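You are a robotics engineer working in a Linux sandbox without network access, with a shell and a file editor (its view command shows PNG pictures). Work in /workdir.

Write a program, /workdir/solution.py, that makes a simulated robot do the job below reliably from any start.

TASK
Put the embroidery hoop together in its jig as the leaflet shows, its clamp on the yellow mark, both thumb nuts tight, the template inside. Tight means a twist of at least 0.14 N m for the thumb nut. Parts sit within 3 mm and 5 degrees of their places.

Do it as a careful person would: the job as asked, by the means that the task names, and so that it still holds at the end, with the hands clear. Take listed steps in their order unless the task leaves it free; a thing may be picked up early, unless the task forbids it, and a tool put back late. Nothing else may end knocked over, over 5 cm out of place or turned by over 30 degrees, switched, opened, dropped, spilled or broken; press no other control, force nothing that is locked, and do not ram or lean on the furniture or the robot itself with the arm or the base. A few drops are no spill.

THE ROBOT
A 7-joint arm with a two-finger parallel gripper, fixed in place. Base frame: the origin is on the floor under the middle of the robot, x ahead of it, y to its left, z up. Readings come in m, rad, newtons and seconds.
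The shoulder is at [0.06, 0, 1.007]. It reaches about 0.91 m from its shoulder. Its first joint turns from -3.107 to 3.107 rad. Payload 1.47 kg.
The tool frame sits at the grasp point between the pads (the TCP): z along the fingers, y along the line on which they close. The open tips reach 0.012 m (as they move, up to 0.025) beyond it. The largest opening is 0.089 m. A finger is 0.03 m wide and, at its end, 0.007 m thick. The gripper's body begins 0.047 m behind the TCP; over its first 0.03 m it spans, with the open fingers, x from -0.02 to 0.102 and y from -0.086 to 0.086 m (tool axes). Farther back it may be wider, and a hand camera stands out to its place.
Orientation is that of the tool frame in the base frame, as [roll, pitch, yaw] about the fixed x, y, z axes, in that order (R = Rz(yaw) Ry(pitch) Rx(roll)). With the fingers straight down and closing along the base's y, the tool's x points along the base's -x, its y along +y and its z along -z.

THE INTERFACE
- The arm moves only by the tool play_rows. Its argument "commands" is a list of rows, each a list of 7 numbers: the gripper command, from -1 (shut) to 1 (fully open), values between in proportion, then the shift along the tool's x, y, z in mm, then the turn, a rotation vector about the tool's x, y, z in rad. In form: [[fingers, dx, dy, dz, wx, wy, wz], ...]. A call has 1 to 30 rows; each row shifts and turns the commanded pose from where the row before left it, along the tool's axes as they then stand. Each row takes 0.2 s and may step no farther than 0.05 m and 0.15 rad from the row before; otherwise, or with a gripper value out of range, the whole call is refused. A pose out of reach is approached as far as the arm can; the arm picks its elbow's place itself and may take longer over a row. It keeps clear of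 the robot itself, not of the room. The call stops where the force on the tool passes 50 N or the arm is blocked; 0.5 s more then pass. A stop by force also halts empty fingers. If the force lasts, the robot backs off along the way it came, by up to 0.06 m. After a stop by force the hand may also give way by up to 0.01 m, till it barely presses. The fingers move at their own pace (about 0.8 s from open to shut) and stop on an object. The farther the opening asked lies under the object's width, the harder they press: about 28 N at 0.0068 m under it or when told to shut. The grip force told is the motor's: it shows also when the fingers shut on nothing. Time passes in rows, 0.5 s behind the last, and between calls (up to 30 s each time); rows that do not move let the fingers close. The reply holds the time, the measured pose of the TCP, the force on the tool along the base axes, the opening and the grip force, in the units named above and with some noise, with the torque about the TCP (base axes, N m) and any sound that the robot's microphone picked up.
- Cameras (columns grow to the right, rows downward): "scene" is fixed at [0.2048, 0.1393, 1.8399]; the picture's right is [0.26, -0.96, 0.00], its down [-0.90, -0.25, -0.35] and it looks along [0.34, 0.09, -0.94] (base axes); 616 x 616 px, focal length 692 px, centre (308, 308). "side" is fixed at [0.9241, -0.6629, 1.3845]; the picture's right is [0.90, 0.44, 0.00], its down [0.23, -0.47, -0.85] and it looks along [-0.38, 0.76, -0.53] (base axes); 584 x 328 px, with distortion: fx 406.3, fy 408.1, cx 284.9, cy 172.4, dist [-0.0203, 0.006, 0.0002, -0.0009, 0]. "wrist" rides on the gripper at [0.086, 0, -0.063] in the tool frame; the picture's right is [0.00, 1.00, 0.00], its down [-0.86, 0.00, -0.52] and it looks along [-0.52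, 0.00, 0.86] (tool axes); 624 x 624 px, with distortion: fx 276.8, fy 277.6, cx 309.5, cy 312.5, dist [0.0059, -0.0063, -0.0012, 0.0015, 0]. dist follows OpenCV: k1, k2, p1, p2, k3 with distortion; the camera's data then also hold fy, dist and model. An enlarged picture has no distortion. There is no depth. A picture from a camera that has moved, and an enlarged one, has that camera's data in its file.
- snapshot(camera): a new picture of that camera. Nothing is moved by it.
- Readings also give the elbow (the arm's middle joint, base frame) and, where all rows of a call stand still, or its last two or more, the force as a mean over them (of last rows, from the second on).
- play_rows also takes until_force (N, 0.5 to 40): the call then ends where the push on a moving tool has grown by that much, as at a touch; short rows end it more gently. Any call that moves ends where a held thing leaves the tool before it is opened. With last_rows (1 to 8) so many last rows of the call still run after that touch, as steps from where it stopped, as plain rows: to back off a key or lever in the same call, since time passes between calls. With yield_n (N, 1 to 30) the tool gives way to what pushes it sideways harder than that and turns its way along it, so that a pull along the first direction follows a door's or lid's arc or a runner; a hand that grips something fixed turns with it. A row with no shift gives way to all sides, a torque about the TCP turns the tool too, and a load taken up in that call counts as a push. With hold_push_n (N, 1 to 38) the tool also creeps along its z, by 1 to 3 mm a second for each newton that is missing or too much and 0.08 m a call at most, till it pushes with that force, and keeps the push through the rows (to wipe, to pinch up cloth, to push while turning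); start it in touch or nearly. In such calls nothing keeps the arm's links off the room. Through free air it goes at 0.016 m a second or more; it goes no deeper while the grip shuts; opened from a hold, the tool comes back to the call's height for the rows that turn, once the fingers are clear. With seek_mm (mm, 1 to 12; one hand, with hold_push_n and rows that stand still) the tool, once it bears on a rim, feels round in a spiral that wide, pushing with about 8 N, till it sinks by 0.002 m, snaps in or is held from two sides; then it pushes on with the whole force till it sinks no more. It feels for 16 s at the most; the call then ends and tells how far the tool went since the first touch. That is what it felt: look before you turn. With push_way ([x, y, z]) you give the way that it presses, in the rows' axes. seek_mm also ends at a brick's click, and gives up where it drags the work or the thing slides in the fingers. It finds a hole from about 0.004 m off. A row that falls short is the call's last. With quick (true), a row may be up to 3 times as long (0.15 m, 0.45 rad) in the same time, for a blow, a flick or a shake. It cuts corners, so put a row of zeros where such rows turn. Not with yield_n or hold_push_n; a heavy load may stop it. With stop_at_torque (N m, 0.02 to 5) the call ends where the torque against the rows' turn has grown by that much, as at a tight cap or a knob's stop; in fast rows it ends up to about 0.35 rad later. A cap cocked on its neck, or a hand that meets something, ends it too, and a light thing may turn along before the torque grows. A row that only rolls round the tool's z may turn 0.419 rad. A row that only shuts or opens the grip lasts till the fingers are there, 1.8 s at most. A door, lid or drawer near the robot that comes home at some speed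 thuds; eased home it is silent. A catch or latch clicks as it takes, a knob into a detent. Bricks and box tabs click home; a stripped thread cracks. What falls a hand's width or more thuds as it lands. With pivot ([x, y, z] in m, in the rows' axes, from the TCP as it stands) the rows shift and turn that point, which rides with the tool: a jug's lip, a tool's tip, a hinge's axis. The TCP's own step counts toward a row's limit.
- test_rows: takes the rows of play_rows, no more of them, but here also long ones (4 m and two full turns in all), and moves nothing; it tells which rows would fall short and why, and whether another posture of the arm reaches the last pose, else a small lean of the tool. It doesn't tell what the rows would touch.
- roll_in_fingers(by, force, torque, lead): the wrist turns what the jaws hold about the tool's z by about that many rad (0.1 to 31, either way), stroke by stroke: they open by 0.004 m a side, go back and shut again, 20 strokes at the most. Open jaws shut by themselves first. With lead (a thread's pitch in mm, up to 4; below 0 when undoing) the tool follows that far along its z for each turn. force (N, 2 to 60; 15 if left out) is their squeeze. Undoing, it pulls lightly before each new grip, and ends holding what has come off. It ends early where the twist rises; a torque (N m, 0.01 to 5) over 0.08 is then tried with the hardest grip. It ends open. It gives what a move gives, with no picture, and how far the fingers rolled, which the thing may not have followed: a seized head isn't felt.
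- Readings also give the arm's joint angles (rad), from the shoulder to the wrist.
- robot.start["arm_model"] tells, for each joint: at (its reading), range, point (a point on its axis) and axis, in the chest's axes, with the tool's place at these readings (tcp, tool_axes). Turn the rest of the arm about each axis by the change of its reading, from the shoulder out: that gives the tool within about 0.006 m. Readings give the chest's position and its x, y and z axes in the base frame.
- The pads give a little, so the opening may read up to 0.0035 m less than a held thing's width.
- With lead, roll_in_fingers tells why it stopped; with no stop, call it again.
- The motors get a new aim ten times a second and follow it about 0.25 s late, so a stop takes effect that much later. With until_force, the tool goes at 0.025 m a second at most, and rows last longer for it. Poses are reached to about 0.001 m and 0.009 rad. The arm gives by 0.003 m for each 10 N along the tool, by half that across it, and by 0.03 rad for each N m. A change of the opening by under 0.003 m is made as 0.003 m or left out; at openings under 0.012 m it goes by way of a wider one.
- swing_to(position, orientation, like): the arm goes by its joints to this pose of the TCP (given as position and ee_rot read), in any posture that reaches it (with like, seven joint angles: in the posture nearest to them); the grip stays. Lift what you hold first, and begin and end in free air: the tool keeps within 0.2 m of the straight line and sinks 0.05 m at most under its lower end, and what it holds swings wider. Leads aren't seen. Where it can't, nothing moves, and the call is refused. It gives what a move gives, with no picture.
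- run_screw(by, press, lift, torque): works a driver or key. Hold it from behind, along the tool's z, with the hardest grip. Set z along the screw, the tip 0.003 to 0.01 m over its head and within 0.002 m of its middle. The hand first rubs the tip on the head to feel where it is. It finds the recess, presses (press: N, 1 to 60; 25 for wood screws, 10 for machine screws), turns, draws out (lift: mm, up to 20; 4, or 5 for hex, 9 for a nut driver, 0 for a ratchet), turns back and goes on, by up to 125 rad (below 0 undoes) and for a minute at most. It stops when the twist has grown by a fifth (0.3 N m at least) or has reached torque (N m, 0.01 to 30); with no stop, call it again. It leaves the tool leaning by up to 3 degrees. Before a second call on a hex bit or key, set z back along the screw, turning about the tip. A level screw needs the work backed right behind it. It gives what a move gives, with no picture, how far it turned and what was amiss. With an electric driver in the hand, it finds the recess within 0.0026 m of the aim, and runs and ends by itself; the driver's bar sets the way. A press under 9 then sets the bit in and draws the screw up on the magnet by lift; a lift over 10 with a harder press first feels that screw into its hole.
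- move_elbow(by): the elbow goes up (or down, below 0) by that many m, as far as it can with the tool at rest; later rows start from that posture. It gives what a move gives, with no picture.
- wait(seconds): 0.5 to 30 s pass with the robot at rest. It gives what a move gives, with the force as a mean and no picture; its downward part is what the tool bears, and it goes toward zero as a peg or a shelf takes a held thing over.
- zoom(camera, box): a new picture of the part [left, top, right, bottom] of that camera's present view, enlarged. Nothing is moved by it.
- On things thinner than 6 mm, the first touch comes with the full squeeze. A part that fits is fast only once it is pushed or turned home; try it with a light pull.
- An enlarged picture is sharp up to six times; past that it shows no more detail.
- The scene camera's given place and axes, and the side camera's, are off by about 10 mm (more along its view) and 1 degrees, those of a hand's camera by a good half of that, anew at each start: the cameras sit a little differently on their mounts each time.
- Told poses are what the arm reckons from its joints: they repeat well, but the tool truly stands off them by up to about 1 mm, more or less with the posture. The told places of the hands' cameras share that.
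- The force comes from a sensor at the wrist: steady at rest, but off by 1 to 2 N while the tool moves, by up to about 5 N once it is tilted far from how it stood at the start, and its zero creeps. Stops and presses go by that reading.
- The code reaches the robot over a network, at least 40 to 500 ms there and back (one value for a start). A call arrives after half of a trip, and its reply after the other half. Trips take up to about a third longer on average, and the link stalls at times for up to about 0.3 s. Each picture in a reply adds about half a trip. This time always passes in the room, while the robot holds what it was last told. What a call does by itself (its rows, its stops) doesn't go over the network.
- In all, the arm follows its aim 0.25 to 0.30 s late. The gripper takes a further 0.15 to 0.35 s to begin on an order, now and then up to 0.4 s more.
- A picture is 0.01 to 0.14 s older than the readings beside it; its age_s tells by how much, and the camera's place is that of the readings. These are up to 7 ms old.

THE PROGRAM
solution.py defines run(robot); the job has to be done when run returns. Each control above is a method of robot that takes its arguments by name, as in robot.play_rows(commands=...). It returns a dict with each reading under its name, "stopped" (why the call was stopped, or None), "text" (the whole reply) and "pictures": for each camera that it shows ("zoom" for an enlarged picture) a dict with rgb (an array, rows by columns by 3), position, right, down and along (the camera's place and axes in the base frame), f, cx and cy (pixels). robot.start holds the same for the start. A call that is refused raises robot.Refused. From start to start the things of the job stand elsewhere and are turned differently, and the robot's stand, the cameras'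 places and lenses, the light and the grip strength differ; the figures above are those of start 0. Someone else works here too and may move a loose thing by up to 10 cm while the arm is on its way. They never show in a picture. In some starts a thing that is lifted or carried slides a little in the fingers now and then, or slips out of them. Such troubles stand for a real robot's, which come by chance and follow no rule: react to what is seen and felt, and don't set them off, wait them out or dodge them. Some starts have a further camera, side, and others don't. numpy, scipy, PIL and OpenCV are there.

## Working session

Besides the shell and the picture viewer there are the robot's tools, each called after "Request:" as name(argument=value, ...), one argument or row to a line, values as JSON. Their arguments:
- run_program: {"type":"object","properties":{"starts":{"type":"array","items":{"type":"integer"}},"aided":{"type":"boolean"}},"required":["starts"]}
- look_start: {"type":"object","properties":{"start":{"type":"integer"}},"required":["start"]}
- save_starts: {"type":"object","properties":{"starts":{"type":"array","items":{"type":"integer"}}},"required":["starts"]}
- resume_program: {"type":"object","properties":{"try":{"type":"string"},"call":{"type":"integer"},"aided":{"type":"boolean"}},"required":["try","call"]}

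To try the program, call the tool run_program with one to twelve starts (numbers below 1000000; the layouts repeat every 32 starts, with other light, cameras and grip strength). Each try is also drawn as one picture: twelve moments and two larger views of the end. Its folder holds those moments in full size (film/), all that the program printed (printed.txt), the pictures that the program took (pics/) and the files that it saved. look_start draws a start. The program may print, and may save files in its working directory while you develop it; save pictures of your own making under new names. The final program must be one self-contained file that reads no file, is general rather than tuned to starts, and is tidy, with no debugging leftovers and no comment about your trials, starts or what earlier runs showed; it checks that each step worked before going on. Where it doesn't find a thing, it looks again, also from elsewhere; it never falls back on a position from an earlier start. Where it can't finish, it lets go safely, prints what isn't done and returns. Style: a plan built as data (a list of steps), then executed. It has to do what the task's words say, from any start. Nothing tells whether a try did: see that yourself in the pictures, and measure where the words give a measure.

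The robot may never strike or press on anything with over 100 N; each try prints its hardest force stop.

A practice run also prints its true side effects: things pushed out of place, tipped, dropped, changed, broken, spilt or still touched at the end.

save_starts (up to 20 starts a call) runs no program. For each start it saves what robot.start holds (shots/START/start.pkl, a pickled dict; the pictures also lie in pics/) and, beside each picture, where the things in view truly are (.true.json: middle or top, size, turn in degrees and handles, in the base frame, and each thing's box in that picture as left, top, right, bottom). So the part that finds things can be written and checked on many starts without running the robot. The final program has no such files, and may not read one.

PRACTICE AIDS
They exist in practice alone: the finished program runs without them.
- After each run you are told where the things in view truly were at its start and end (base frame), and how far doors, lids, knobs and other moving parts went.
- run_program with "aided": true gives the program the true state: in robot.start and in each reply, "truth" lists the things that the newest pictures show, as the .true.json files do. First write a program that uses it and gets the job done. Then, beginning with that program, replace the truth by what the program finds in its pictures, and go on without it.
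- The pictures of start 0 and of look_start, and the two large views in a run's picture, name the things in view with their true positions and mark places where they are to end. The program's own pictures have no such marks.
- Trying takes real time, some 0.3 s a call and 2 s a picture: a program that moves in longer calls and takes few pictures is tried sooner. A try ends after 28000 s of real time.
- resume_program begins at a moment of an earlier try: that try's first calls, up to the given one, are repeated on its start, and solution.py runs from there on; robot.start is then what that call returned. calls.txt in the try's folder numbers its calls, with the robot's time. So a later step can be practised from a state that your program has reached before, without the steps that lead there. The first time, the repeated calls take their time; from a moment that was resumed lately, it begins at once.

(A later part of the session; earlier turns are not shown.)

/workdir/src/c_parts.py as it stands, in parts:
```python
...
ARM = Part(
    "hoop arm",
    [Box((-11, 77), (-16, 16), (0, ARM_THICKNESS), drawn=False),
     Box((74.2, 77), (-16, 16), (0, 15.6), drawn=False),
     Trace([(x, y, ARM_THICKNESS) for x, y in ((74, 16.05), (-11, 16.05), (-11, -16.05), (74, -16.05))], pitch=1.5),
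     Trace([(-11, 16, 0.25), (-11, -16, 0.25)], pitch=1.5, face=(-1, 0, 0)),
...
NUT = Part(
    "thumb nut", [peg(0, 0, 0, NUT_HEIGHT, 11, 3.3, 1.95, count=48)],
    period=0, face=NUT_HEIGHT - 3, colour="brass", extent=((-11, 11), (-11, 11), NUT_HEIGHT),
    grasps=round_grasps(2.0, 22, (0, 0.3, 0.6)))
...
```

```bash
        """Leaves the hand empty and well above the work."""
        for move in (self.free_hand, lambda: self.travel(self.lookout(self.kinematics.bearing(self.jig)))):
            try:
                move()
            except Trouble as trouble:
                print(f"Trouble: {trouble}")


def plan():
    """The leaflet's steps."""
    on_ear = [spin(turn) @ shift(STUD_X * MM, 0, EAR_TOP * MM) for turn in (0, np.pi)]
    on_arm = [seat @ shift(z=ARM_THICKNESS * MM) for seat in on_ear]
    return [
        Step("the outer ring in the jig, its clamp on the yellow mark", OUTER, shift(), None, entry=10, caught=5),
        Step("the inner ring in the outer ring", INNER, shift(), OUTER, entry=11, caught=9, free=6.5),
        Step("the right arm on its ear", ARM, on_ear[0], INNER, entry=12, caught=3),
        Step("the left arm on its ear", ARM, on_ear[1], INNER, entry=12, caught=3),
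        Step("the right thumb nut, tight", NUT, on_arm[0], INNER, entry=9.5, caught=7.3, screwed=True),
        Step("the left thumb nut, tight", NUT, on_arm[1], INNER, entry=9.5, caught=7.3, screwed=True),
        Step("the template inside the hoop", TEMPLATE, shift(), INNER, entry=17.5, caught=4),
    ]


def run(robot):
    job, steps = Assembly(robot), plan()
    job.carry_out(steps)
    if job.jig is not None:
        job.withdraw()
    for step in steps:
        if step not in job.placed:
            print(f"Not done: {step.words}")
E
python - <<'E'
p='/workdir/src/c_parts.py'; s=open(p).read()
s=s.replace('''                          for a in np.arange(8) * np.pi / 4])
''','''                          for a in np.arange(8) * np.pi / 4])


def hand_points(opening):
    return np.r_[finger_points(opening), BODY_POINTS]
''')
open(p,'w').write(s)
E
cat > dev/hooks.py <<'E'


# ================= development hooks =================
import pickle, traceback, time, os, builtins
np.set_printoptions(suppress=True, linewidth=200, precision=4)
_N = [0]
DRAW = True
_LOG = [None]
def note(*a):
    if _LOG[0] is None: builtins.print(*a)
    else: builtins.print(*a, file=_LOG[0], flush=True)
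def print(*a, **k):
    builtins.print(*a, **k)
    if _LOG[0] is not None: note("!!", *a)
def show(T):
    return "[%.1f %.1f %.1f | %.1f %.1f %.1f]" % (*(T[:3, 3] / MM), *np.degrees(rotvec(T)))
def draw(tag, views, bodies, others=()):
    if not DRAW: return ""
    ims = []
    for v in views:
        im = np.ascontiguousarray(v.rgb[..., ::-1])
        for sol, T in bodies:
            e = Edges(v, sol, T, [b for b in list(bodies) + list(others) if b[0] is not sol or b[1] is not T])
            for p, s in zip(e.pixels, e.outline):
                cv2.circle(im, tuple((p * 16).astype(int).tolist()), 14, (0, 0, 255) if s else (255, 255, 0), -1, cv2.LINE_AA, 4)
        ims.append(cv2.resize(im, (624, 624)))
    _N[0] += 1
    cv2.imwrite("ov_%03d.jpg" % _N[0], np.hstack(ims), [cv2.IMWRITE_JPEG_QUALITY, 85])
    return "ov%d" % _N[0]
class _Logged:
    def __init__(self, robot):
        self._r, self.start, self.Refused, self.log = robot, robot.start, robot.Refused, []
        self.log.append(("start", {}, self._pack(robot.start)))
    def _pack(self, r):
        r = dict(r)
        r["pictures"] = {k: dict(p, rgb=cv2.imencode(".jpg", np.ascontiguousarray(p["rgb"]), [cv2.IMWRITE_JPEG_QUALITY, 97, cv2.IMWRITE_JPEG_SAMPLING_FACTOR, cv2.IMWRITE_JPEG_SAMPLING_FACTOR_444])[1]) for k, p in r.get("pictures", {}).items()}
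        return r
    def __getattr__(self, name):
        def call(**k):
            r = getattr(self._r, name)(**k)
            self.log.append((name, k, self._pack(r)))
            t = r.get("text", "")
            if (r.get("stopped") and "force on the tool changed" not in r["stopped"]) or name == "roll_in_fingers" or "sound" in t or "heard" in t:
                note("   <%d %s> %s" % (len(self.log) - 1, name, " / ".join(l for l in t.split("\n") if not l.startswith(("position", "ee_rot", "joint", "elbow", "chest", "mean", "grasp")))[:400]))
            return r
        return call
_run = run
def run(robot):
    robot = _Logged(robot)
    _LOG[0] = open("log.txt", "w")
    t = time.process_time()
    try:
        _run(robot)
    except Exception:
        print(traceback.format_exc())
    finally:
        print("calls", len(robot.log), "cpu %.0f" % (time.process_time() - t))
        pickle.dump(robot.log, open("log.pkl", "wb"))
E
python dev/build.py dev && sed -i 's/job.placed.append(th)/job.placed[st]=th/' dev/t3.py && time python dev/t3.py 2>&1 | cut -c1-110 | grep -v "nut 0\.\|template 0\." | head -90; df -h /workdir | tail -1; du -sh runs/009_start7
```

```text
dev 1612 lines
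-- 0
choose outer ring 0.89 lean 0.0 at [  0.  -70.6  26.4] rolls -0.07 1.15
choose inner ring 3.16 lean 0.45 at [ 13.9 -54.   34.3] rolls 0.37 0.79
choose hoop arm 1.68 lean 0 at [41.   0.  16.7] rolls 0.67 1.04
choose hoop arm 2.31 lean 0 at [41.   0.  16.7] rolls 0.74 -1.75
-- 1
choose outer ring 1.08 lean 0.0 at [  0.  -70.6  26.4] rolls -1.38 1.15
choose inner ring 1.35 lean 0 at [  0.  -55.5  30.4] rolls 1.51 1.17
choose hoop arm 1.68 lean 0 at [41.   0.  16.7] rolls 0.67 1.04
choose hoop arm 2.31 lean 0 at [41.   0.  16.7] rolls 0.74 -1.75
-- 2
choose outer ring 0.89 lean 0.0 at [  0.  -70.6  26.4] rolls 0.1 1.15
choose inner ring 3.2 lean 0.45 at [ 24.1 -50.3  34.3] rolls -0.57 0.92
choose hoop arm 1.68 lean 0 at [41.   0.  16.7] rolls 0.67 1.04
choose hoop arm 2.31 lean 0 at [41.   0.  16.7] rolls 0.74 -1.75
-- 3
choose outer ring 1.03 lean 0.0 at [  0.  -70.6  26.4] rolls -1.2 1.11
choose inner ring 2.72 lean 0.3 at [-15.5 -53.4  33.6] rolls -0.59 -1.64
choose hoop arm 1.87 lean 0 at [41.   0.  16.7] rolls 0.58 0.99
choose hoop arm 2.09 lean 0 at [41.   0.  16.7] rolls 0.67 -1.76
-- 4
choose outer ring 0.9 lean 0.0 at [  0.  -70.6  26.4] rolls -0.18 1.19
choose inner ring 3.16 lean 0.45 at [ 13.9 -54.   34.3] rolls 0.21 0.83
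choose hoop arm 1.91 lean 0 at [41.   0.  16.7] rolls 0.73 1.07
choose hoop arm 1.91 lean 0 at [41.   0.  16.7] rolls -2.34 1.41
-- 5
choose outer ring 0.93 lean 0.0 at [  0.  -70.6  26.4] rolls -0.16 1.29
choose inner ring 3.98 lean 0.6 at [-12.4 -54.6  34.3] rolls -0.4 -1.47
choose hoop arm 1.73 lean 0 at [41.   0.  16.7] rolls 0.84 1.17
choose hoop arm 1.78 lean 0 at [41.   0.  16.7] rolls -2.24 1.49
-- 6
choose outer ring 1.23 lean 0.0 at [  0.  -70.6  26.4] rolls 1.01 -1.93
choose inner ring 1.51 lean 0 at [ 35.7 -42.5  30.4] rolls 1.73 0.46
choose hoop arm 1.89 lean 0 at [41.   0.  16.7] rolls 0.63 1.06
choose hoop arm 2.07 lean 0 at [41.   0.  16.7] rolls 0.72 -1.66
-- 7
choose outer ring 1.14 lean 0.0 at [  0.  -70.6  26.4] rolls -1.33 1.43
choose inner ring 1.2 lean 0 at [ 19.  -52.2  30.4] rolls 0.69 1.05
choose hoop arm 2.07 lean 0 at [41.   0.  16.7] rolls -2.28 -1.88
choose hoop arm 1.29 lean 0 at [41.   0.  16.7] rolls -2.2 1.66
-- 8
choose outer ring 0.94 lean 0.0 at [  0.  -70.6  26.4] rolls 0.01 1.36
choose inner ring 1.26 lean 0 at [ 27.8 -48.1  30.4] rolls 0.94 0.8
choose hoop arm 1.69 lean 0 at [41.   0.  16.7] rolls -2.29 -1.93
choose hoop arm 1.76 lean 0 at [41.   0.  16.7] rolls -2.22 1.57
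-- 9
choose outer ring 1.15 lean 0.0 at [  0.  -70.6  26.4] rolls 0.32 -1.95
choose inner ring 2.66 lean 0.3 at [-15.5 -53.4  33.6] rolls -0.23 -1.57
choose hoop arm 1.91 lean 0 at [41.   0.  16.7] rolls 0.73 1.07
choose hoop arm 1.91 lean 0 at [41.   0.  16.7] rolls -2.34 1.4
-- 10
choose outer ring 1.1 lean 0.0 at [  0.  -70.6  26.4] rolls -0.13 -1.85
choose inner ring 2.72 lean 0.3 at [  3.7 -55.5  33.6] rolls -0.5 -1.85
choose hoop arm 1.73 lean 0 at [41.   0.  16.7] rolls 0.84 1.17
choose hoop arm 1.78 lean 0 at [41.   0.  16.7] rolls -2.24 1.49
-- 11
choose outer ring 1.13 lean 0.0 at [  0.  -70.6  26.4] rolls -0.38 -1.9
choose inner ring 1.16 lean 0 at [  0.  -55.5  30.4] rolls 0.41 1.25
choose hoop arm 1.91 lean 0 at [41.   0.  16.7] rolls 0.71 1.1
choose hoop arm 1.97 lean 0 at [41.   0.  16.7] rolls -2.35 1.49
-- 12
choose outer ring 1.36 lean 0.0 at [  0.  -70.6  26.4] rolls 1.52 -1.93
choose inner ring 1.41 lean 0 at [  0.  -55.5  30.4] rolls -0.71 -1.92
choose hoop arm 1.89 lean 0 at [41.   0.  16.7] rolls 0.63 1.06
choose hoop arm 2.07 lean 0 at [41.   0.  16.7] rolls 0.72 -1.66
-- 13
choose outer ring 2.58 lean 0.0 at [-62.6 -11.   26. ] rolls 1.62 -0.43
choose inner ring 3.9 lean 0.6 at [ 21.7 -51.6  34.3] rolls 0.63 0.64
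choose hoop arm 1.91 lean 0 at [41.   0.  16.7] rolls 0.73 1.07
choose hoop arm 1.91 lean 0 at [41.   0.  16.7] rolls -2.34 1.41
-- 14
choose outer ring 0.94 lean 0.0 at [  0.  -70.6  26.4] rolls 0.15 1.34
choose inner ring 2.03 lean 0.15 at [-37.1 -41.3  32.3] rolls 0.53 -1.12
choose hoop arm 1.94 lean 0 at [41.   0.  16.7] rolls 0.79 1.18
choose hoop arm 1.73 lean 0 at [41.   0.  16.7] rolls -2.28 1.57
-- 15
choose outer ring 1.24 lean 0.0 at [  0.  -70.6  26.4] rolls -0.74 -2.07
choose inner ring 3.79 lean 0.6 at [  2.7 -55.9  34.3] rolls 0.21 0.91
choose hoop arm 1.87 lean 0 at [41.   0.  16.7] rolls 0.62 0.97
choose hoop arm 2.12 lean 0 at [41.   0.  16.7] rolls 0.69 -1.84
/dev/vda        252G  1.8G   80G   3% /
91M	runs/009_start7
real	0m40.768s
user	0m39.285s
sys	0m0.225s
```

Request:
run_program(
  starts=[0,7,9,13],
)

```text
start 0: the program ran to its end; ended at 167 s after 106 calls; force stops 0; side effects: none; picture: runs/010_start0/film.png
truly, at the start (base frame, m): outer ring middle [0.295, 0.266, 0.751], turned 42.0 degrees; inner ring middle [0.893, 0.023, 0.761], turned 137.0 degrees; hoop arm middle [0.636, -0.064, 0.769], turned -45.0 degrees; hoop arm middle [0.68, -0.021, 0.769], turned -45.0 degrees; centring template middle [0.472, 0.522, 0.76], turned 153.0 degrees; thumb nut middle [0.55, 0.034, 0.754], turned 116.0 degrees; thumb nut middle [0.434, 0.362, 0.754], turned 17.0 degrees; arm rest middle [0.658, -0.043, 0.753], turned -45.0 degrees
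truly, at the end (base frame, m): outer ring middle [0.535, 0.267, 0.776], turned -22.0 degrees; inner ring middle [0.893, 0.023, 0.761], turned 137.0 degrees; hoop arm middle [0.636, -0.064, 0.769], turned -45.0 degrees; hoop arm middle [0.68, -0.021, 0.769], turned -45.0 degrees; centring template middle [0.472, 0.522, 0.76], turned 153.0 degrees; thumb nut middle [0.55, 0.034, 0.754], turned 116.0 degrees; thumb nut middle [0.434, 0.362, 0.754], turned 17.0 degrees; hoop jig middle [0.61, 0.242, 0.763], turned -45.0 degrees; hoop board middle [0.633, 0.265, 0.743], turned -45.0 degrees
Trouble: the part slipped out of the fingers
Trouble: there is no way to take the outer ring
Trouble: there is no way to take the outer ring
Trouble: there is no way to take the outer ring
Trouble: there is no way to take the outer ring
Trouble: there is no way to take the outer ring
Trouble: there is no way to take the outer ring
Trouble: there is no way to take the outer ring
Trouble: there is no way to take the outer ring
Trouble: there is no way to take the outer ring
Trouble: there is no way to take the outer ring
Trouble: there is no way to take the outer ring
Trouble: there is no way to take the outer ring
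Trouble: there is no way to take the outer ring
Trouble: there is no way to take the outer ring
Trouble: there is no way to take the outer ring
Not done: the outer ring in the jig, its clamp on the yellow mark
Not done: the inner ring in the outer ring
Not done: the right arm on its ear
Not done: the left arm on its ear
Not done: the right thumb nut, tight
Not done: the left thumb nut, tight
Not done: the template inside the hoop
calls 107 cpu 33

start 7: the program ran to its end; ended at 762 s after 383 calls; force stops 0; side effects: none; picture: runs/010_start7/film.png
truly, at the start (base frame, m): outer ring middle [0.224, 0.446, 0.751], turned 144.0 degrees; inner ring middle [0.714, 0.119, 0.761], turned -53.0 degrees; hoop arm middle [0.53, 0.042, 0.769], turned -45.0 degrees; hoop arm middle [0.573, 0.086, 0.769], turned -45.0 degrees; centring template middle [0.32, 0.575, 0.76], turned 47.0 degrees; thumb nut middle [0.25, 0.276, 0.754], turned -116.0 degrees; thumb nut middle [0.474, 0.2, 0.754], turned 123.0 degrees; hoop jig middle [0.504, 0.349, 0.763], turned -45.0 degrees; hoop board middle [0.527, 0.371, 0.743], turned -45.0 degrees; arm rest middle [0.552, 0.064, 0.753], turned -45.0 degrees; leaflet middle [0.667, 0.512, 0.879], turned -45.0 degrees
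truly, at the end (base frame, m): outer ring middle [0.502, 0.343, 0.767], turned -45.0 degrees; inner ring middle [0.507, 0.347, 0.777], turned -45.0 degrees; hoop arm middle [0.432, 0.424, 0.787], turned 134.0 degrees; hoop arm middle [0.583, 0.272, 0.787], turned -43.0 degrees; centring template middle [0.32, 0.575, 0.76], turned 47.0 degrees; thumb nut middle [0.56, 0.295, 0.79], turned -174.0 degrees; thumb nut middle [0.474, 0.2, 0.754], turned 123.0 degrees; hoop jig middle [0.504, 0.349, 0.763], turned -45.0 degrees; hoop board middle [0.527, 0.371, 0.743], turned -45.0 degrees; arm rest middle [0.552, 0.064, 0.753], turned -45.0 degrees
truly, parts that move: order carton right wall turns from 90 (shut) to 0 (open) degrees: 2 at the start, 2 to 2 on the way, 2 at the end
Trouble: the hoop doesn't lie as it was left
Trouble: the hoop arm is out of its seat
Trouble: the hoop arm isn't in its seat
Trouble: the inner ring is out of its seat
Trouble: there is no way to take the inner ring
Trouble: there is no way to take the inner ring
Trouble: there is no way to take the inner ring
Trouble: there is no way to take the inner ring
Trouble: there is no way to take the inner ring
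Trouble: there is no way to take the inner ring
Trouble: there is no way to take the inner ring
Trouble: there is no way to take the inner ring
Trouble: there is no way to take the inner ring
Trouble: there is no way to take the inner ring
Trouble: there is no way to take the inner ring
Trouble: there is no way to take the inner ring
Not done: the inner ring in the outer ring
Not done: the right arm on its ear
Not done: the right thumb nut, tight
Not done: the left thumb nut, tight
Not done: the template inside the hoop
calls 384 cpu 55

start 9: the program ran to its end; ended at 1094 s after 551 calls; force stops 0; side effects: none; picture: runs/010_start9/film.png
truly, at the start (base frame, m): outer ring middle [0.359, 0.285, 0.751], turned -146.0 degrees; inner ring middle [0.849, 0.113, 0.761], turned 45.0 degrees; hoop arm middle [0.671, -0.029, 0.769], turned -45.0 degrees; hoop arm middle [0.715, 0.015, 0.769], turned -45.0 degrees; centring template middle [0.436, 0.544, 0.76], turned 40.0 degrees; thumb nut middle [0.776, -0.077, 0.754], turned 54.0 degrees; thumb nut middle [0.505, 0.024, 0.751], turned 84.0 degrees; orange banded cone middle [0.204, 0.454, 0.787], turned 115.0 degrees; purple banded cone middle [0.259, 0.509, 0.787], turned -105.0 degrees; pink banded cone middle [0.149, 0.509, 0.787], turned 45.0 degrees; teal banded cone middle [0.204, 0.564, 0.787], turned -175.0 degrees; order label middle [0.311, 0.629, 0.815], turned -45.0 degrees; label feeder middle [0.33, 0.648, 0.777], turned -45.0 degrees; order carton right bottom flap middle [0.046, 0.605, 0.744], turned to -0.0 degrees (shut 90.0, open 0.0); hoop jig middle [0.646, 0.278, 0.763], turned -45.0 degrees; order carton right wall middle [0.113, 0.672, 0.744], turned to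 2.0 degrees (shut 90.0, open 0.0)
truly, at the end (base frame, m): outer ring middle [0.64, 0.276, 0.767], turned -45.0 degrees; inner ring middle [0.644, 0.282, 0.777], turned 134.0 degrees; hoop arm middle [0.72, 0.206, 0.787], turned -44.0 degrees; hoop arm middle [0.57, 0.358, 0.787], turned 134.0 degrees; centring template middle [0.436, 0.544, 0.76], turned 40.0 degrees; thumb nut middle [0.593, 0.335, 0.79], turned 46.0 degrees; thumb nut middle [0.696, 0.229, 0.79], turned 133.0 degrees; hoop jig middle [0.646, 0.278, 0.763], turned -45.0 degrees; hoop board middle [0.668, 0.3, 0.743], turned -45.0 degrees
truly, parts that move: order carton right bottom flap turns from 90 (shut) to 0 (open) degrees: -0 at the start, -0 to -0 on the way, -0 at the end; order carton right wall turns from 90 (shut) to 0 (open) degrees: 2 at the start, 2 to 2 on the way, 2 at the end; order carton back bottom flap turns from 90 (shut) to 0 (open) degrees: 0 at the start, 0 to 0 on the way, 0 at the end
Trouble: the thumb nut has to be laid down and taken afresh
Trouble: the thumb nut doesn't get tight
Trouble: the inner ring is out of its seat
Trouble: there is no way to take the inner ring
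Trouble: there is no way to take the inner ring
Trouble: there is no way to take the inner ring
Trouble: there is no way to take the inner ring
Trouble: there is no way to take the inner ring
Trouble: there is no way to take the inner ring
Trouble: there is no way to take the inner ring
Trouble: there is no way to take the inner ring
Trouble: there is no way to take the inner ring
Trouble: there is no way to take the inner ring
Trouble: there is no way to take the inner ring
Trouble: there is no way to take the inner ring
Trouble: there is no way to take the inner ring
Not done: the inner ring in the outer ring
Not done: the left thumb nut, tight
Not done: the template inside the hoop
calls 552 cpu 59

start 13: the program ran to its end; ended at 1001 s after 547 calls; force stops 0; side effects: none; picture: runs/010_start13/film.png
truly, at the start (base frame, m): outer ring middle [0.385, 0.445, 0.751], turned -140.0 degrees; inner ring middle [0.911, 0.046, 0.761], turned 114.0 degrees; hoop arm middle [0.671, -0.029, 0.769], turned -45.0 degrees; hoop arm middle [0.715, 0.015, 0.769], turned -45.0 degrees; centring template middle [0.484, 0.563, 0.76], turned 145.0 degrees; thumb nut middle [0.418, 0.213, 0.754], turned 84.0 degrees; thumb nut middle [0.466, 0.19, 0.754], turned 113.0 degrees; orange banded cone middle [0.204, 0.454, 0.787], turned 115.0 degrees; purple banded cone middle [0.259, 0.509, 0.787], turned -105.0 degrees; pink banded cone middle [0.149, 0.509, 0.787], turned 45.0 degrees; teal banded cone middle [0.204, 0.564, 0.787], turned -175.0 degrees; order label middle [0.311, 0.629, 0.815], turned -45.0 degrees
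truly, at the end (base frame, m): outer ring middle [0.641, 0.275, 0.767], turned -40.0 degrees; inner ring middle [0.646, 0.281, 0.777], turned 135.0 degrees; hoop arm middle [0.57, 0.356, 0.787], turned 137.0 degrees; hoop arm middle [0.722, 0.205, 0.787], turned -45.0 degrees; centring template middle [0.484, 0.563, 0.76], turned 145.0 degrees; thumb nut middle [0.698, 0.229, 0.792], turned -135.0 degrees; thumb nut middle [0.466, 0.19, 0.754], turned 113.0 degrees; hoop jig middle [0.646, 0.278, 0.763], turned -45.0 degrees; hoop board middle [0.668, 0.3, 0.743], turned -45.0 degrees
truly, parts that move: order carton right wall turns from 90 (shut) to 0 (open) degrees: 2 at the start, 2 to 2 on the way, 2 at the end; order carton right top flap turns from 90 (shut) to 0 (open) degrees: -0 at the start, -0 to -0 on the way, -0 at the end
Trouble: the part slipped out of the fingers
Trouble: the part slipped out of the fingers
Trouble: the fingers don't get round the hoop arm
Trouble: the fingers missed the hoop arm
Trouble: the fingers don't get round the hoop arm
Trouble: the fingers missed the hoop arm
Trouble: the hoop doesn't lie as it was left
Trouble: there is no way to take the thumb nut
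Trouble: there is no way to take the thumb nut
Trouble: there is no way to take the thumb nut
Trouble: there is no way to take the thumb nut
Trouble: there is no way to take the thumb nut
Trouble: there is no way to take the thumb nut
Trouble: there is no way to take the thumb nut
Trouble: there is no way to take the thumb nut
Trouble: there is no way to take the thumb nut
Not done: the right thumb nut, tight
Not done: the left thumb nut, tight
Not done: the template inside the hoop
calls 548 cpu 100
```

```bash
cd /workdir; cat > dev/pr.sh <<'E'
#!/bin/bash
# condensed log of a run: pr.sh 010_start7 [width]
cat /workdir/runs/$1/log.txt | grep -v "^survey" | uniq | sed 's/ \/ contact_force.*width/ w/; s/stopped in row [0-9]*: //; s/outer ring/OUT/; s/inner ring/INN/; s/hoop arm/ARM/; s/thumb nut/NUT/' | cut -c1-${2:-150}
E
bash dev/pr.sh 010_start0; echo; bash dev/pr.sh 010_start7 | sed -n '/right thumb\|right NUT/,$p'
```

```text
jig [0.6119 0.2436 0.7623] -45.0 mount [ 90.7   1.3 -71.7] [0.88, 0.87, 0.81, 0.84, 0.89, 0.83]
== the OUT in the jig, its clamp on the yellow mark 37.3
choose OUT 0.89 lean 0.0 at [  0.  -70.6  26.4] rolls -0.03 1.15
measure OUT 0.83 [-247.2 -207.8 -15.8 | 0.1 0.1 87.3] [0.83, 0.82] ov1
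measure OUT 0.82 [-247.0 -207.8 -15.7 | 0.1 0.2 87.3] [0.82, 0.8] ov2
shut OUT 0.0241 28.2 [-0.2, -0.1, 0.1] [-0.0 -0.3 -0.5 | 0.0 0.0 0.2]
grip OUT [0.88, 0.88, 0.88] change [0.2 0.7 -0.0 | 0.0 -0.0 -0.3] w 0.0241 ov3
   <48 play_rows> time: 89.5 w: 0.0 / the held thing left the tool; the commanded pose is now the measured one
!! Trouble: the part slipped out of the fingers
measure OUT 0.34 [-66.2 -26.4 15.3 | 6.4 9.7 5.2] [0.15, 0.21, 0.34, 0.28, 0.22, 0.3, 0.3] ov4
measure OUT 0.7 [-59.0 -30.9 -16.0 | -0.0 0.0 25.9] [0.7, 0.41, 0.26, 0.38, 0.29, 0.4, 0.3] ov5
measure OUT 0.44 [-64.0 -43.0 -16.0 | -0.0 -0.0 22.8] [0.44, 0.34, 0.42, 0.47, 0.42, 0.39, 0.4] ov6
measure OUT 0.5 [-93.9 -46.0 -16.0 | -0.0 0.0 -87.9] [0.5, 0.45, 0.41, 0.41, 0.41, 0.49, 0.4] ov7
measure OUT 0.58 [-94.1 -46.0 -16.0 | -0.0 0.0 -136.4] [0.58, 0.25, 0.37, 0.23, 0.28, 0.31, 0.0] ov8
== the OUT in the jig, its clamp on the yellow mark 99.3
!! Trouble: there is no way to take the OUT
== the OUT in the jig, its clamp on the yellow mark 113.3
!! Trouble: there is no way to take the OUT
== the OUT in the jig, its clamp on the yellow mark 117.0
!! Trouble: there is no way to take the OUT
== the OUT in the jig, its clamp on the yellow mark 120.6
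!! Trouble: there is no way to take the OUT
== the OUT in the jig, its clamp on the yellow mark 124.3
!! Trouble: there is no way to take the OUT
== the OUT in the jig, its clamp on the yellow mark 127.9
!! Trouble: there is no way to take the OUT
== the OUT in the jig, its clamp on the yellow mark 131.5
!! Trouble: there is no way to take the OUT
== the OUT in the jig, its clamp on the yellow mark 135.2
!! Trouble: there is no way to take the OUT
== the OUT in the jig, its clamp on the yellow mark 138.8
!! Trouble: there is no way to take the OUT
== the OUT in the jig, its clamp on the yellow mark 142.6
!! Trouble: there is no way to take the OUT
== the OUT in the jig, its clamp on the yellow mark 146.3
!! Trouble: there is no way to take the OUT
== the OUT in the jig, its clamp on the yellow mark 149.9
!! Trouble: there is no way to take the OUT
== the OUT in the jig, its clamp on the yellow mark 153.7
!! Trouble: there is no way to take the OUT
== the OUT in the jig, its clamp on the yellow mark 157.3
!! Trouble: there is no way to take the OUT
== the OUT in the jig, its clamp on the yellow mark 160.9
!! Trouble: there is no way to take the OUT
!! Not done: the OUT in the jig, its clamp on the yellow mark
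!! Not done: the INN in the OUT
!! Not done: the right arm on its ear
!! Not done: the left arm on its ear
!! Not done: the right NUT, tight
!! Not done: the left NUT, tight
!! Not done: the template inside the hoop
!! calls 107 cpu 33

== the right NUT, tight 286.5
choose NUT 0.27 lean 0 at [ 0.  0. 27.] rolls 0.17 0.8
measure NUT 0.54 [-124.1 -242.6 -7.4 | 51.7 4.1 -9.0] [0.19, 0.17, 0.25, 0.21, 0.23, 0.22, 0.54] ov25
choose NUT 27.0 lean 0.6 at [ 7.1 12.2 30.8] rolls -2.42 False
measure NUT 0.51 [-121.0 -269.8 -16.5 | -50.0 -5.3 -11.8] [0.24, 0.25, 0.31, 0.26, 0.25, 0.51, 0.21] ov26
measure NUT 0.97 [-30.6 -245.6 -16.0 | -0.0 -0.0 0.0] [0.97, 1.0] ov27
choose NUT 0.27 lean 0 at [ 0.  0. 27.] rolls -0.12 0.8
measure NUT 0.94 [-31.2 -246.7 -16.0 | -0.0 -0.0 0.0] [0.94, 0.93] ov28
measure NUT 0.94 [-31.4 -247.0 -16.1 | -0.0 -0.0 0.0] [0.94, 0.96] ov29
shut NUT 0.0211 25.1 [0.2, -0.2, 0.2] [0.4 0.0 0.3 | -0.2 0.0 0.0]
grip NUT [0.95, 0.96, 0.96] change [0.1 -0.4 -0.3 | -1.0 0.2 0.0] w 0.0211 ov30
grip NUT [0.95, 0.95, 0.95] change [0.0 -0.2 -0.2 | 0.0 -0.1 0.0] w 0.0211 ov31
base 0.71 [-0.7 -0.1 0.0 | 0.0 -0.0 -0.6] ov32
above [0.1 -0.3 12.8 | 0.1 0.3 -0.1]
lowered [-0.3 -0.3 4.1 | -0.0 0.2 -0.1] True [0.6, -0.1, 0.3] [0.02, 0.1, 0.02]
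lowered [-0.5 0.0 4.1 | 0.1 0.3 -0.2] True [-0.3, -0.3, 1.2] [0.02, 0.04, 0.0]
   <211 roll_in_fingers> time: 381.5 w: 0.0329 / fingers rolled: 3.002 / strokes: 3
base 0.87 [1.1 -0.1 -0.0 | -0.0 -0.0 -0.3] ov33
nut 0.93 [-0.1 -0.2 4.9 | 0.6 0.1 0.0] rolled inf False 1.368 ov34
   <222 roll_in_fingers> time: 440.3 w: 0.0333 / fingers rolled: 13.003 / strokes: 5
base 0.8 [1.0 0.4 -0.0 | -0.0 0.0 -0.8] ov35
nut 0.94 [-0.0 0.1 3.3 | -0.0 0.0 -0.0] rolled 13.003 False 2.07 ov36
   <228 roll_in_fingers> time: 492.4 w: 0.0329 / fingers rolled: 13.003 / strokes: 5
base 0.78 [2.6 0.3 -0.0 | -0.0 -0.0 -0.7] ov37
nut 0.92 [-0.1 0.0 1.6 | 0.1 -0.0 -0.0] rolled 13.003 False 2.14 ov38
   <238 roll_in_fingers> time: 548.2 w: 0.0333 / fingers rolled: 9.39 / strokes: 5 / stopped: the twist at the wrist rose to the torque asked for
base 0.33 [2.2 0.3 -0.0 | 0.0 -0.0 -0.1] ov39
!! Trouble: the hoop doesn't lie as it was left
measure NUT 0.92 [76.9 -1.9 19.7 | -1.0 0.2 -0.5] [0.84, 0.92] ov40
check ARM 0.84 [-2.6 0.7 0.1 | 0.2 -0.0 -1.0] ov41
check ARM 0.77 [2.8 -2.0 -0.2 | -1.2 1.5 0.7] ov42
check ARM 0.84 [-0.0 -2.2 -1.9 | -3.5 -0.9 1.7] ov43
check ARM 0.77 [3.0 -2.0 -0.7 | -3.0 1.5 1.1] ov44
!! Trouble: the ARM is out of its seat
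measure ARM 0.98 [76.7 -1.7 17.5 | -0.0 0.0 1.5] [0.98, 0.98] ov45
check ARM 0.83 [-2.7 0.5 0.2 | 0.2 -0.0 -1.0] ov46
check INN 0.72 [2.8 -0.1 1.3 | 0.6 -0.8 0.4] ov47
check OUT 0.83 [2.1 -0.0 -1.7 | -1.3 1.5 -0.3] ov48
check OUT 0.78 [2.5 -0.1 0.5 | -0.1 0.0 -0.1] ov49
== the right arm on its ear 616.0
check ARM 0.99 [2.9 -1.2 1.0 | 1.0 0.3 1.5] ov50
check ARM 0.86 [0.7 -2.6 -3.6 | -3.9 -2.4 2.1] ov51
check ARM 0.78 [2.7 -1.9 -0.7 | -2.9 1.6 1.1] ov52
!! Trouble: the ARM isn't in its seat
measure ARM 0.98 [77.0 -1.8 17.6 | -0.0 0.0 1.5] [0.98, 0.98] ov53
check ARM 0.86 [-2.5 0.6 0.2 | 0.1 0.0 -1.0] ov54
check INN 0.82 [3.0 -0.8 0.2 | 0.1 -0.1 0.0] ov55
check INN 0.82 [3.1 -0.9 0.1 | 0.1 -0.2 0.2] ov56
check INN 0.56 [2.0 -0.9 0.4 | 0.7 -1.5 0.3] ov57
!! Trouble: the INN is out of its seat
measure INN 0.84 [3.4 -0.9 0.0 | 0.0 -0.0 -0.0] [0.84, 0.84] ov58
check ARM 0.85 [-2.7 0.4 0.2 | 0.2 0.0 -1.0] ov59
check OUT 0.82 [2.0 -0.1 -2.1 | -1.5 1.5 -0.1] ov60
check OUT 0.78 [2.4 0.1 0.3 | -0.1 0.1 -0.1] ov61
== the INN in the OUT 699.3
!! Trouble: there is no way to take the INN
== the INN in the OUT 705.5
!! Trouble: there is no way to take the INN
== the INN in the OUT 710.3
!! Trouble: there is no way to take the INN
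== the INN in the OUT 715.1
!! Trouble: there is no way to take the INN
== the INN in the OUT 719.9
!! Trouble: there is no way to take the INN
== the INN in the OUT 724.7
!! Trouble: there is no way to take the INN
== the INN in the OUT 729.7
!! Trouble: there is no way to take the INN
== the INN in the OUT 734.5
!! Trouble: there is no way to take the INN
== the INN in the OUT 739.3
!! Trouble: there is no way to take the INN
== the INN in the OUT 744.1
!! Trouble: there is no way to take the INN
== the INN in the OUT 748.9
!! Trouble: there is no way to take the INN
== the INN in the OUT 753.7
!! Trouble: there is no way to take the INN
!! Not done: the INN in the OUT
!! Not done: the right arm on its ear
!! Not done: the right NUT, tight
!! Not done: the left NUT, tight
!! Not done: the template inside the hoop
!! calls 384 cpu 55
```

```bash
cd /workdir && cat > dev/pr.sh <<'E'
#!/bin/bash
# condensed log of a run: pr.sh 010_start7 [width]
cat /workdir/runs/$1/log.txt | grep -v "^survey\|Not done" | awk '/no way/{if(n++>1)next} /^==/{if($0~last && n>1)next; last=$2" "$3" "$4} {print}' | sed 's/ \/ contact_force.*width/ w/; s/stopped in row [0-9]*: //; s/outer ring/OUT/; s/inner ring/INN/; s/hoop arm/ARM/; s/thumb nut/NUT/; s/-0\.0 /0 /g; s/ 0\.0 / 0 /g; s/; the commanded.*//; s/the twist at the wrist rose.*/TIGHT/' | cut -c1-${2:-130}
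E
bash dev/pr.sh 010_start13 | sed -n '2,200p'
```

```text
== the OUT in the jig, its clamp on the yellow mark 42.0
choose OUT 2.58 lean 0 at [-62.6 -11.   26. ] rolls 1.62 -0.43
measure OUT 0.81 [-295.1 -68.6 -15.6 | -0.1 -0.1 -95.6] [0.81, 0.82] ov1
measure OUT 0.81 [-295.0 -68.3 -15.8 | -0.1 0 -97.4] [0.81, 0.82] ov2
shut OUT 0.0092 28.1 [-0.1, 0.1, 0.2] [-0.5 -0.3 -0.3 | 0 0.2 0.1]
grip OUT [0.88, 0.89, 0.88] change [-0.6 -0.9 0.1 | 0.1 0 -0.5] w 0.0092 ov3
   <49 play_rows> time: 103.7 w: 0 / the held thing left the tool
!! Trouble: the part slipped out of the fingers
measure OUT 0.64 [-248.3 -57.3 -15.6 | -0.1 -0.2 -76.7] [0.22, 0.22, 0.64, 0.64, 0.64, 0.63, 0.65] ov4
measure OUT 0.64 [-248.3 -57.3 -15.6 | -0.1 -0.2 -79.7] [0.19, 0.18, 0.64, 0.63, 0.64, 0.47, 0.63] ov5
measure OUT 0.25 [-240.9 -54.0 0 | -0.3 7.9 -64.6] [0.12, 0.14, 0.25, 0.25, 0.26, 0.28, 0.21] ov6
measure OUT 0.77 [-248.3 -57.4 -15.7 | -0.1 -0.1 -88.9] [0.77, 0.77] ov7
== the OUT in the jig, its clamp on the yellow mark 114.9
choose OUT 2.34 lean 0 at [62.6 11.  26. ] rolls 1.41 -0.6
measure OUT 0.83 [-248.4 -57.1 -15.9 | -0.1 -0.1 -88.6] [0.83, 0.84] ov8
measure OUT 0.8 [-248.5 -56.9 -15.8 | -0.1 0 -90.8] [0.8, 0.8] ov9
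shut OUT 0.0092 28.3 [0.0, 0.0, 0.0] [-0.4 0.4 -0.3 | 0 0 -0.1]
grip OUT [0.85, 0.85, 0.86] change [0.8 -0.3 -0.3 | 0.2 0.1 0.3] w 0.0092 ov10
grip OUT [0.38, 0.39, 0.55] change [-0.9 2.2 -1.1 | 5.5 2.9 -4.9] w 0.0088 ov11
base 0.58 [0.1 0.2 0.1 | 0 0 0.0] ov12
above [0.2 -0.2 12.4 | 0.1 0.2 -0.1]
lowered [-0.2 -1.1 3.3 | -0.4 0.2 -0.2] True [0.4, 0.6, 0.8] [-0.01, 0.07, -0.05]
lowered [0.2 -0.8 3.2 | -0.2 0 0.2] False [-0.6, 0.7, 5.8] [-0.25, 0.2, -0.02]
check OUT 0.77 [0.8 -1.1 0.4 | -0.4 0 -1.8] ov13
== the INN in the OUT 181.4
choose INN 3.88 lean 0.6 at [ 12.4 -54.6  34.3] rolls 0.8 0.83
measure INN 0.86 [351.9 21.8 -16.4 | 0 0.1 -20.6] [0.86, 0.86] ov14
choose INN 3.89 lean 0.6 at [ 21.7 -51.6  34.3] rolls 0.63 0.64
measure INN 0.81 [351.9 21.8 -16.4 | 0 0.1 -20.6] [0.81, 0.81] ov15
measure INN 0.82 [351.8 22.1 -16.4 | 0 0.1 -20.7] [0.82, 0.83] ov16
shut INN 0.0072 27.9 [0.0, -0.1, 0.3] [0.8 -0.3 -0.3 | -0.3 -0.3 -0.1]
grip INN [0.65, 0.64, 0.83] change [-1.8 -0.2 -0.3 | -0.3 0.4 2.0] w 0.0072 ov17
   <124 play_rows> time: 232.0 w: 0 / the held thing left the tool
!! Trouble: the part slipped out of the fingers
measure INN 0.2 [210.8 7.3 8.1 | 7.4 -6.2 2.5] [0.14, 0.13, 0.19, 0.2, 0.21, 0.18, 0.23] ov18
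measure INN 0.19 [175.0 -10.8 -13.7 | 5.8 -0.4 -11.4] [0.1, 0.09, 0.19, 0.12, 0.13, 0.12, 0.19] ov19
measure INN 0.18 [179.4 -8.0 -16.0 | 0 0 1.1] [0.18, 0.18, 0.15, 0.19, 0.18, 0.2, 0.11] ov20
measure INN 0.81 [225.9 -5.1 -13.9 | 3.0 0.3 156.0] [0.48, 0.81] ov21
check OUT 0.76 [0.8 -1.5 0.4 | -0.4 -0.1 -3.2] ov22
== the INN in the OUT 262.5
choose INN 1.2 lean 0 at [ 19.  -52.2  30.4] rolls 0.96 0.82
measure INN 0.88 [225.3 -5.2 -14.1 | -0.3 2.1 -23.9] [0.88, 0.88] ov23
measure INN 0.92 [225.4 -4.9 -13.8 | -0.2 2.1 -24.0] [0.92, 0.93] ov24
shut INN 0.0088 27.7 [-0.2, 0.2, 0.0] [0.1 -0.2 0.9 | 0 0.1 -0.1]
grip INN [0.93, 0.94, 0.93] change [-0.8 0 -0.3 | 0.1 -0.1 0.8] w 0.0088 ov25
grip INN [0.92, 0.92, 0.92] change [0.0 -0.1 0 | -0.1 -0.1 0.0] w 0.0088 ov26
base 0.89 [-0.4 0.2 0 | 0 0 0.0] ov27
above [-0.1 0.3 14.4 | 0.1 0.2 0.1]
lowered [-0.4 -0.1 6.8 | 0.1 0.2 0.1] False [-0.2, -0.3, -0.5] [0.0, 0.01, 0.0]
check INN 0.92 [0.4 -0.5 0 | -0.2 0 0.0] ov28
== the right arm on its ear 315.6
choose ARM 1.05 lean 0 at [41.   0.  16.7] rolls 0.81 -2.07
measure ARM 0.57 [263.9 -138.9 -1.1 | 0 0.0 180.0] [0.57, 0.57, 0.43, 0.46, 0.43, 0.46, 0.45] ov29
choose ARM 3.0 lean -0.3 at [33.9  0.  19.9] rolls 0.81 -2.06
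measure ARM 0.54 [258.7 -139.0 -1.0 | 0 0.0 180.0] [0.54, 0.54, 0.48, 0.51, 0.39, 0.52, 0.49] ov30
measure ARM 0.54 [249.6 -138.8 -0.9 | 0 0 -180.0] [0.54, 0.54, 0.54, 0.54, 0.52, 0.55, 0.51] ov31
reach failed False [0.3 0.1 -0.6 | 0.4 0 -0.0]
choose ARM 3.75 lean 0 at [66.   0.  25.2] rolls 0.87 -2.1
measure ARM 0.64 [265.8 -138.9 -1.2 | 0 0 180.0] [0.64, 0.69, 0.69, 0.69, 0.51, 0.64, 0.69] ov32
choose ARM 2.05 lean 0 at [41.   0.  16.7] rolls 0.82 -2.07
measure ARM 0.56 [264.1 -138.9 -1.1 | 0 0.0 180.0] [0.56, 0.57, 0.46, 0.45, 0.42, 0.47, 0.46] ov33
choose ARM 3.04 lean -0.3 at [33.9  0.  19.9] rolls 0.81 -2.06
measure ARM 0.5 [258.1 -138.8 -1.0 | 0 0.0 180.0] [0.5, 0.54, 0.42, 0.54, 0.44, 0.53, 0.41] ov34
measure ARM 0.89 [200.9 -138.8 -1.0 | 0 0.1 0.0] [0.89, 0.9] ov35
!! Trouble: the fingers don't get round the ARM
== the right arm on its ear 375.5
choose ARM 1.04 lean 0 at [41.   0.  16.7] rolls 0.74 -2.07
measure ARM 0.58 [260.1 -201.2 -1.2 | 0 0 179.9] [0.58, 0.57, 0.56, 0.53, 0.55, 0.52, 0.54] ov36
choose ARM 3.72 lean -0.3 at [33.9  0.  19.9] rolls 0.75 -2.06
measure ARM 0.47 [258.8 -201.0 -1.2 | 0 0 180.0] [0.47, 0.47, 0.5, 0.48, 0.49, 0.49, 0.5] ov37
measure ARM 0.83 [204.8 -199.6 2.5 | 0.3 -1.0 0.0] [0.77, 0.83] ov38
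choose ARM 2.52 lean 0.2 at [36.2 -0.  19.1] rolls 0.73 1.08
measure ARM 0.99 [201.3 -201.0 -0.6 | -0.3 0.2 -0.1] [0.76, 0.99] ov39
measure ARM 0.93 [201.3 -200.6 -0.5 | -0.3 0.2 -0.2] [0.93, 0.93] ov40
shut ARM 0 22.1 [1.8, 2.2, 33.9] [3.4 -3.6 -7.6 | 1.0 0.3 0.1]
!! Trouble: the fingers missed the ARM
== the right arm on its ear 423.2
choose ARM 1.54 lean 0 at [41.   0.  16.7] rolls 0.73 1.07
measure ARM 0.97 [193.7 -214.3 -0.6 | -0.3 0.2 1.5] [0.97, 0.97] ov41
choose ARM 1.36 lean 0 at [41.   0.  16.7] rolls 0.69 1.07
measure ARM 0.96 [193.7 -214.7 -0.8 | -0.3 0.1 1.5] [0.96, 0.97] ov42
reach failed True [-2.8 8.7 -11.0 | -2.1 -0.9 0.4]
choose ARM 1.36 lean 0 at [41.   0.  16.7] rolls 0.69 1.07
measure ARM 0.97 [193.8 -214.5 -0.9 | -0.3 0.1 1.5] [0.97, 0.97] ov43
reach failed True [-0.2 -0.3 -10.2 | -0.2 0 -0.1]
choose ARM 1.36 lean 0 at [41.   0.  16.7] rolls 0.69 1.07
measure ARM 0.95 [193.8 -214.4 -0.9 | -0.3 0.1 1.5] [0.95, 0.96] ov44
reach failed True [-0.2 -0.3 -10.1 | -0.2 0 -0.1]
choose ARM 1.36 lean 0 at [41.   0.  16.7] rolls 0.69 1.07
measure ARM 0.96 [193.9 -214.5 -0.9 | -0.3 0.1 1.5] [0.96, 0.96] ov45
reach failed True [-0.7 -0.3 -10.4 | -0.3 0 -0.1]
!! Trouble: the fingers don't get round the ARM
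== the right arm on its ear 486.1
choose ARM 6.1 lean 0 at [75.5  0.  28.6] rolls -0.85 -0.54
measure ARM 0.97 [203.3 -173.9 -0.9 | -0.1 0 1.7] [0.97, 0.94] ov46
measure ARM 0.95 [203.5 -173.5 -0.8 | -0.1 0 1.8] [0.95, 0.95] ov47
shut ARM 0.0028 25.0 [-0.3, -0.2, 0.1] [-0.3 -0.2 -0.3 | 0 0 0.2]
grip ARM [0.97, 0.97, 0.7] change [-0.1 0.2 0.2 | 0.2 -0.1 -0.4] w 0.0028 ov48
grip ARM [0.97, 0.97, 0.97] change [0 0 -0.1 | -0.2 -0.1 0.1] w 0.0028 ov49
base 0.91 [0.1 -0.4 0 | 0 0 0.2] ov50
above [-0.1 -0.1 14.9 | -0.1 -0.3 0.1]
lowered [-0.3 0.4 0.2 | -0.1 -0.2 0.1] False [-0.2, -0.3, 1.9] [0.1, -0.02, 0.01]
check ARM 0.94 [-1.6 -0.4 0.3 | -0.4 0.1 0.7] ov51
== the left arm on its ear 558.5
choose ARM 3.53 lean -0.3 at [33.9  0.  19.9] rolls 0.73 1.39
measure ARM 0.53 [250.3 -212.8 -1.1 | 0 0 -178.4] [0.53, 0.54, 0.42, 0.49, 0.45, 0.54, 0.39] ov52
choose ARM 3.64 lean 0 at [66.   0.  25.2] rolls 0.75 1.44
measure ARM 0.62 [260.0 -212.6 -1.1 | 0 0 -178.4] [0.62, 0.62, 0.51, 0.5, 0.56, 0.56, 0.56] ov53
measure ARM 0.65 [258.6 -212.3 -1.1 | 0 0 -178.4] [0.65, 0.65, 0.65, 0.65, 0.48, 0.65, 0.65] ov54
shut ARM 0 22.5 [-0.2, -0.3, 2.9] [-0.1 -0.2 -0.4 | -0.1 0 -0.3]
!! Trouble: the fingers missed the ARM
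== the left arm on its ear 596.0
choose ARM 3.67 lean 0.1 at [68.4 -0.  26.5] rolls 0.74 1.45
measure ARM 0.66 [261.0 -215.4 -1.1 | 0 0 -177.2] [0.66, 0.69, 0.61, 0.61, 0.6, 0.61, 0.61] ov55
measure ARM 0.66 [257.3 -215.5 -1.1 | 0 0 -177.1] [0.66, 0.66, 0.66, 0.66, 0.61, 0.66, 0.66] ov56
reach failed False [-0.2 -0.3 -1.5 | -0.2 -0.1 -0.1]
choose ARM 3.66 lean 0.1 at [68.4 -0.  26.5] rolls 0.72 1.45
measure ARM 0.67 [261.0 -215.5 -1.0 | 0 0 -177.1] [0.67, 0.68, 0.62, 0.62, 0.62, 0.64, 0.63] ov57
measure ARM 0.66 [257.4 -215.5 -1.0 | 0 0 -177.1] [0.66, 0.66, 0.65, 0.66, 0.61, 0.65, 0.66] ov58
reach failed False [0 -0.4 -2.0 | -0.2 -0.1 -0.0]
choose ARM 3.63 lean -0.3 at [33.9  0.  19.9] rolls 0.68 1.39
measure ARM 0.49 [250.5 -216.0 -1.0 | 0 0 -177.2] [0.49, 0.54, 0.45, 0.48, 0.47, 0.51, 0.47] ov59
measure ARM 0.91 [194.5 -218.7 -0.3 | 0.1 0.1 2.8] [0.81, 0.91] ov60
choose ARM 1.55 lean 0 at [41.   0.  16.7] rolls 0.67 -1.74
measure ARM 0.97 [194.4 -218.5 -0.5 | 0.1 0.1 2.8] [0.97, 0.97] ov61
measure ARM 0.96 [194.3 -218.5 -0.5 | 0.1 0.1 2.9] [0.96, 0.96] ov62
shut ARM 0.0316 28.3 [0.1, 0.2, -0.1] [-0.3 0.1 -0.2 | 0.4 0.1 -0.0]
grip ARM [0.91, 0.9, 0.91] change [0 -0.1 -0.1 | 0 0 0.1] w 0.0316 ov63
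grip ARM [1.0, 1.0, 1.0] change [0 0.1 0.1 | 0.2 0 -0.0] w 0.0316 ov64
base 0.81 [-1.0 -0.1 0 | 0 0 0.1] ov65
above [0.7 -0.2 15.0 | -0.2 -0.1 -0.2]
lowered [0.4 -0.2 7.1 | -0.2 0 -0.2] True [0.0, -0.5, 2.4] [0.01, -0.02, -0.01]
lowered [0.7 -0.2 0 | -0.2 -0.1 -0.2] True [0.3, -0.3, 1.1] [0.09, 0.0, 0.0]
check ARM 0.94 [1.2 0.9 0.5 | 0.2 0 0.0] ov66
== the right NUT, tight 702.5
choose NUT 0.25 lean 0 at [ 0.  0. 27.] rolls -0.24 0.6
measure NUT 0.39 [-113.8 -234.7 -2.1 | 46.1 0.3 -0.7] [0.13, 0.11, 0.39, 0.33, 0.15, 0.16, 0.38] ov67
measure NUT 0.28 [-157.3 -255.7 -16.0 | 0 0 -0.0] [0.28, 0.28, 0.15, 0.28, 0.0, 0.31, 0.26] ov68
measure NUT 0.24 [-66.1 -262.4 -27.5 | 21.5 7.6 1.4] [0.15, 0.17, 0.0, 0.24, 0.0, 0.22, 0.0] ov69
measure NUT 0.85 [-30.7 -234.2 -16.0 | 0 0 0.0] [0.85, 0.82] ov70
choose NUT 0.24 lean 0 at [ 0.  0. 27.] rolls 0.06 0.6
measure NUT 0.92 [-31.9 -234.1 -16.1 | 0 0 0.0] [0.92, 0.93] ov71
measure NUT 0.81 [-31.9 -234.1 -16.1 | 0 0 0.0] [0.81, 0.86] ov72
shut NUT 0.0216 27.8 [-0.3, -0.3, 0.1] [0.2 0.1 0.3 | -0.2 -0.1 -0.3]
grip NUT [0.95, 0.94, 0.93] change [0.0 -0.3 0.1 | -0.7 0.4 0.0] w 0.0216 ov73
grip NUT [0.96, 0.96, 0.95] change [-0.2 -0.6 -0.6 | -0.3 0.1 0.0] w 0.0216 ov74
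base 0.87 [-1.4 0.4 0 | 0 0 -0.3] ov75
above [0.7 0.5 12.4 | 0 0.1 -0.2]
lowered [0.5 1.0 8.6 | 0 0.1 -0.2] True [-0.9, 0.0, 0.3] [-0.02, -0.08, -0.01]
lowered [0.6 1.4 8.4 | 0 0.1 -0.2] True [-0.7, 0.0, 0.8] [-0.01, -0.06, 0.01]
grip NUT [0.95, 0.95, 0.96] change [-0.1 -0.2 0.1 | -1.5 0.8 -0.0] w 0.0216 ov76
base 0.86 [-1.8 0.4 0 | 0 0 -0.1] ov77
above [-0.8 -0.1 12.5 | 0 0 -0.3]
lowered [-0.8 0.1 4.2 | 0 0 -0.4] True [-0.7, -0.1, 0.5] [0.04, -0.06, 0.0]
lowered [-0.8 0.1 4.2 | 0 0 -0.4] True [-1.0, 0.0, 0.7] [0.0, -0.06, -0.02]
   <467 roll_in_fingers> time: 801.8 w: 0.0328 / fingers rolled: 3.002 / strokes: 3
base 0.4 [-1.4 1.5 0 | 0 0 -0.1] ov78
nut 0.47 [-0.1 -0.3 6.4 | 1.6 -0.7 -0.0] rolled inf False 1.562 ov79
   <478 roll_in_fingers> time: 858.5 w: 0.0324 / fingers rolled: 13.003 / strokes: 5
base 0.74 [-2.1 1.7 0.1 | 0 0 -0.1] ov80
nut 0.88 [0.1 0.1 3.6 | -0.4 0.3 -0.0] rolled 13.003 False 2.176 ov81
   <489 roll_in_fingers> time: 917.3 w: 0.0328 / fingers rolled: 13.003 / strokes: 5
base 0.3 [-0.5 -0.1 0 | 0 0 0.8] ov82
!! Trouble: the hoop doesn't lie as it was left
measure NUT 0.81 [66.1 -16.1 0 | 0 0.0 -0.1] [0.81, 0.79] ov83
check ARM 0.8 [1.6 -1.3 0.4 | 0.5 0.5 2.3] ov84
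check ARM 0.74 [-0.8 0.5 0.2 | -0.9 0.8 -0.7] ov85
check ARM 0.69 [0.7 0.8 1.3 | 0.7 0.3 -0.3] ov86
check INN 0.9 [-2.1 0.9 0.2 | -0.2 0 -0.0] ov87
check OUT 0.63 [-1.8 0.2 0.4 | -0.4 0 1.7] ov88
== the right NUT, tight 957.7
!! Trouble: there is no way to take the NUT
== the right NUT, tight 963.5
!! Trouble: there is no way to take the NUT
!! calls 548 cpu 100
```

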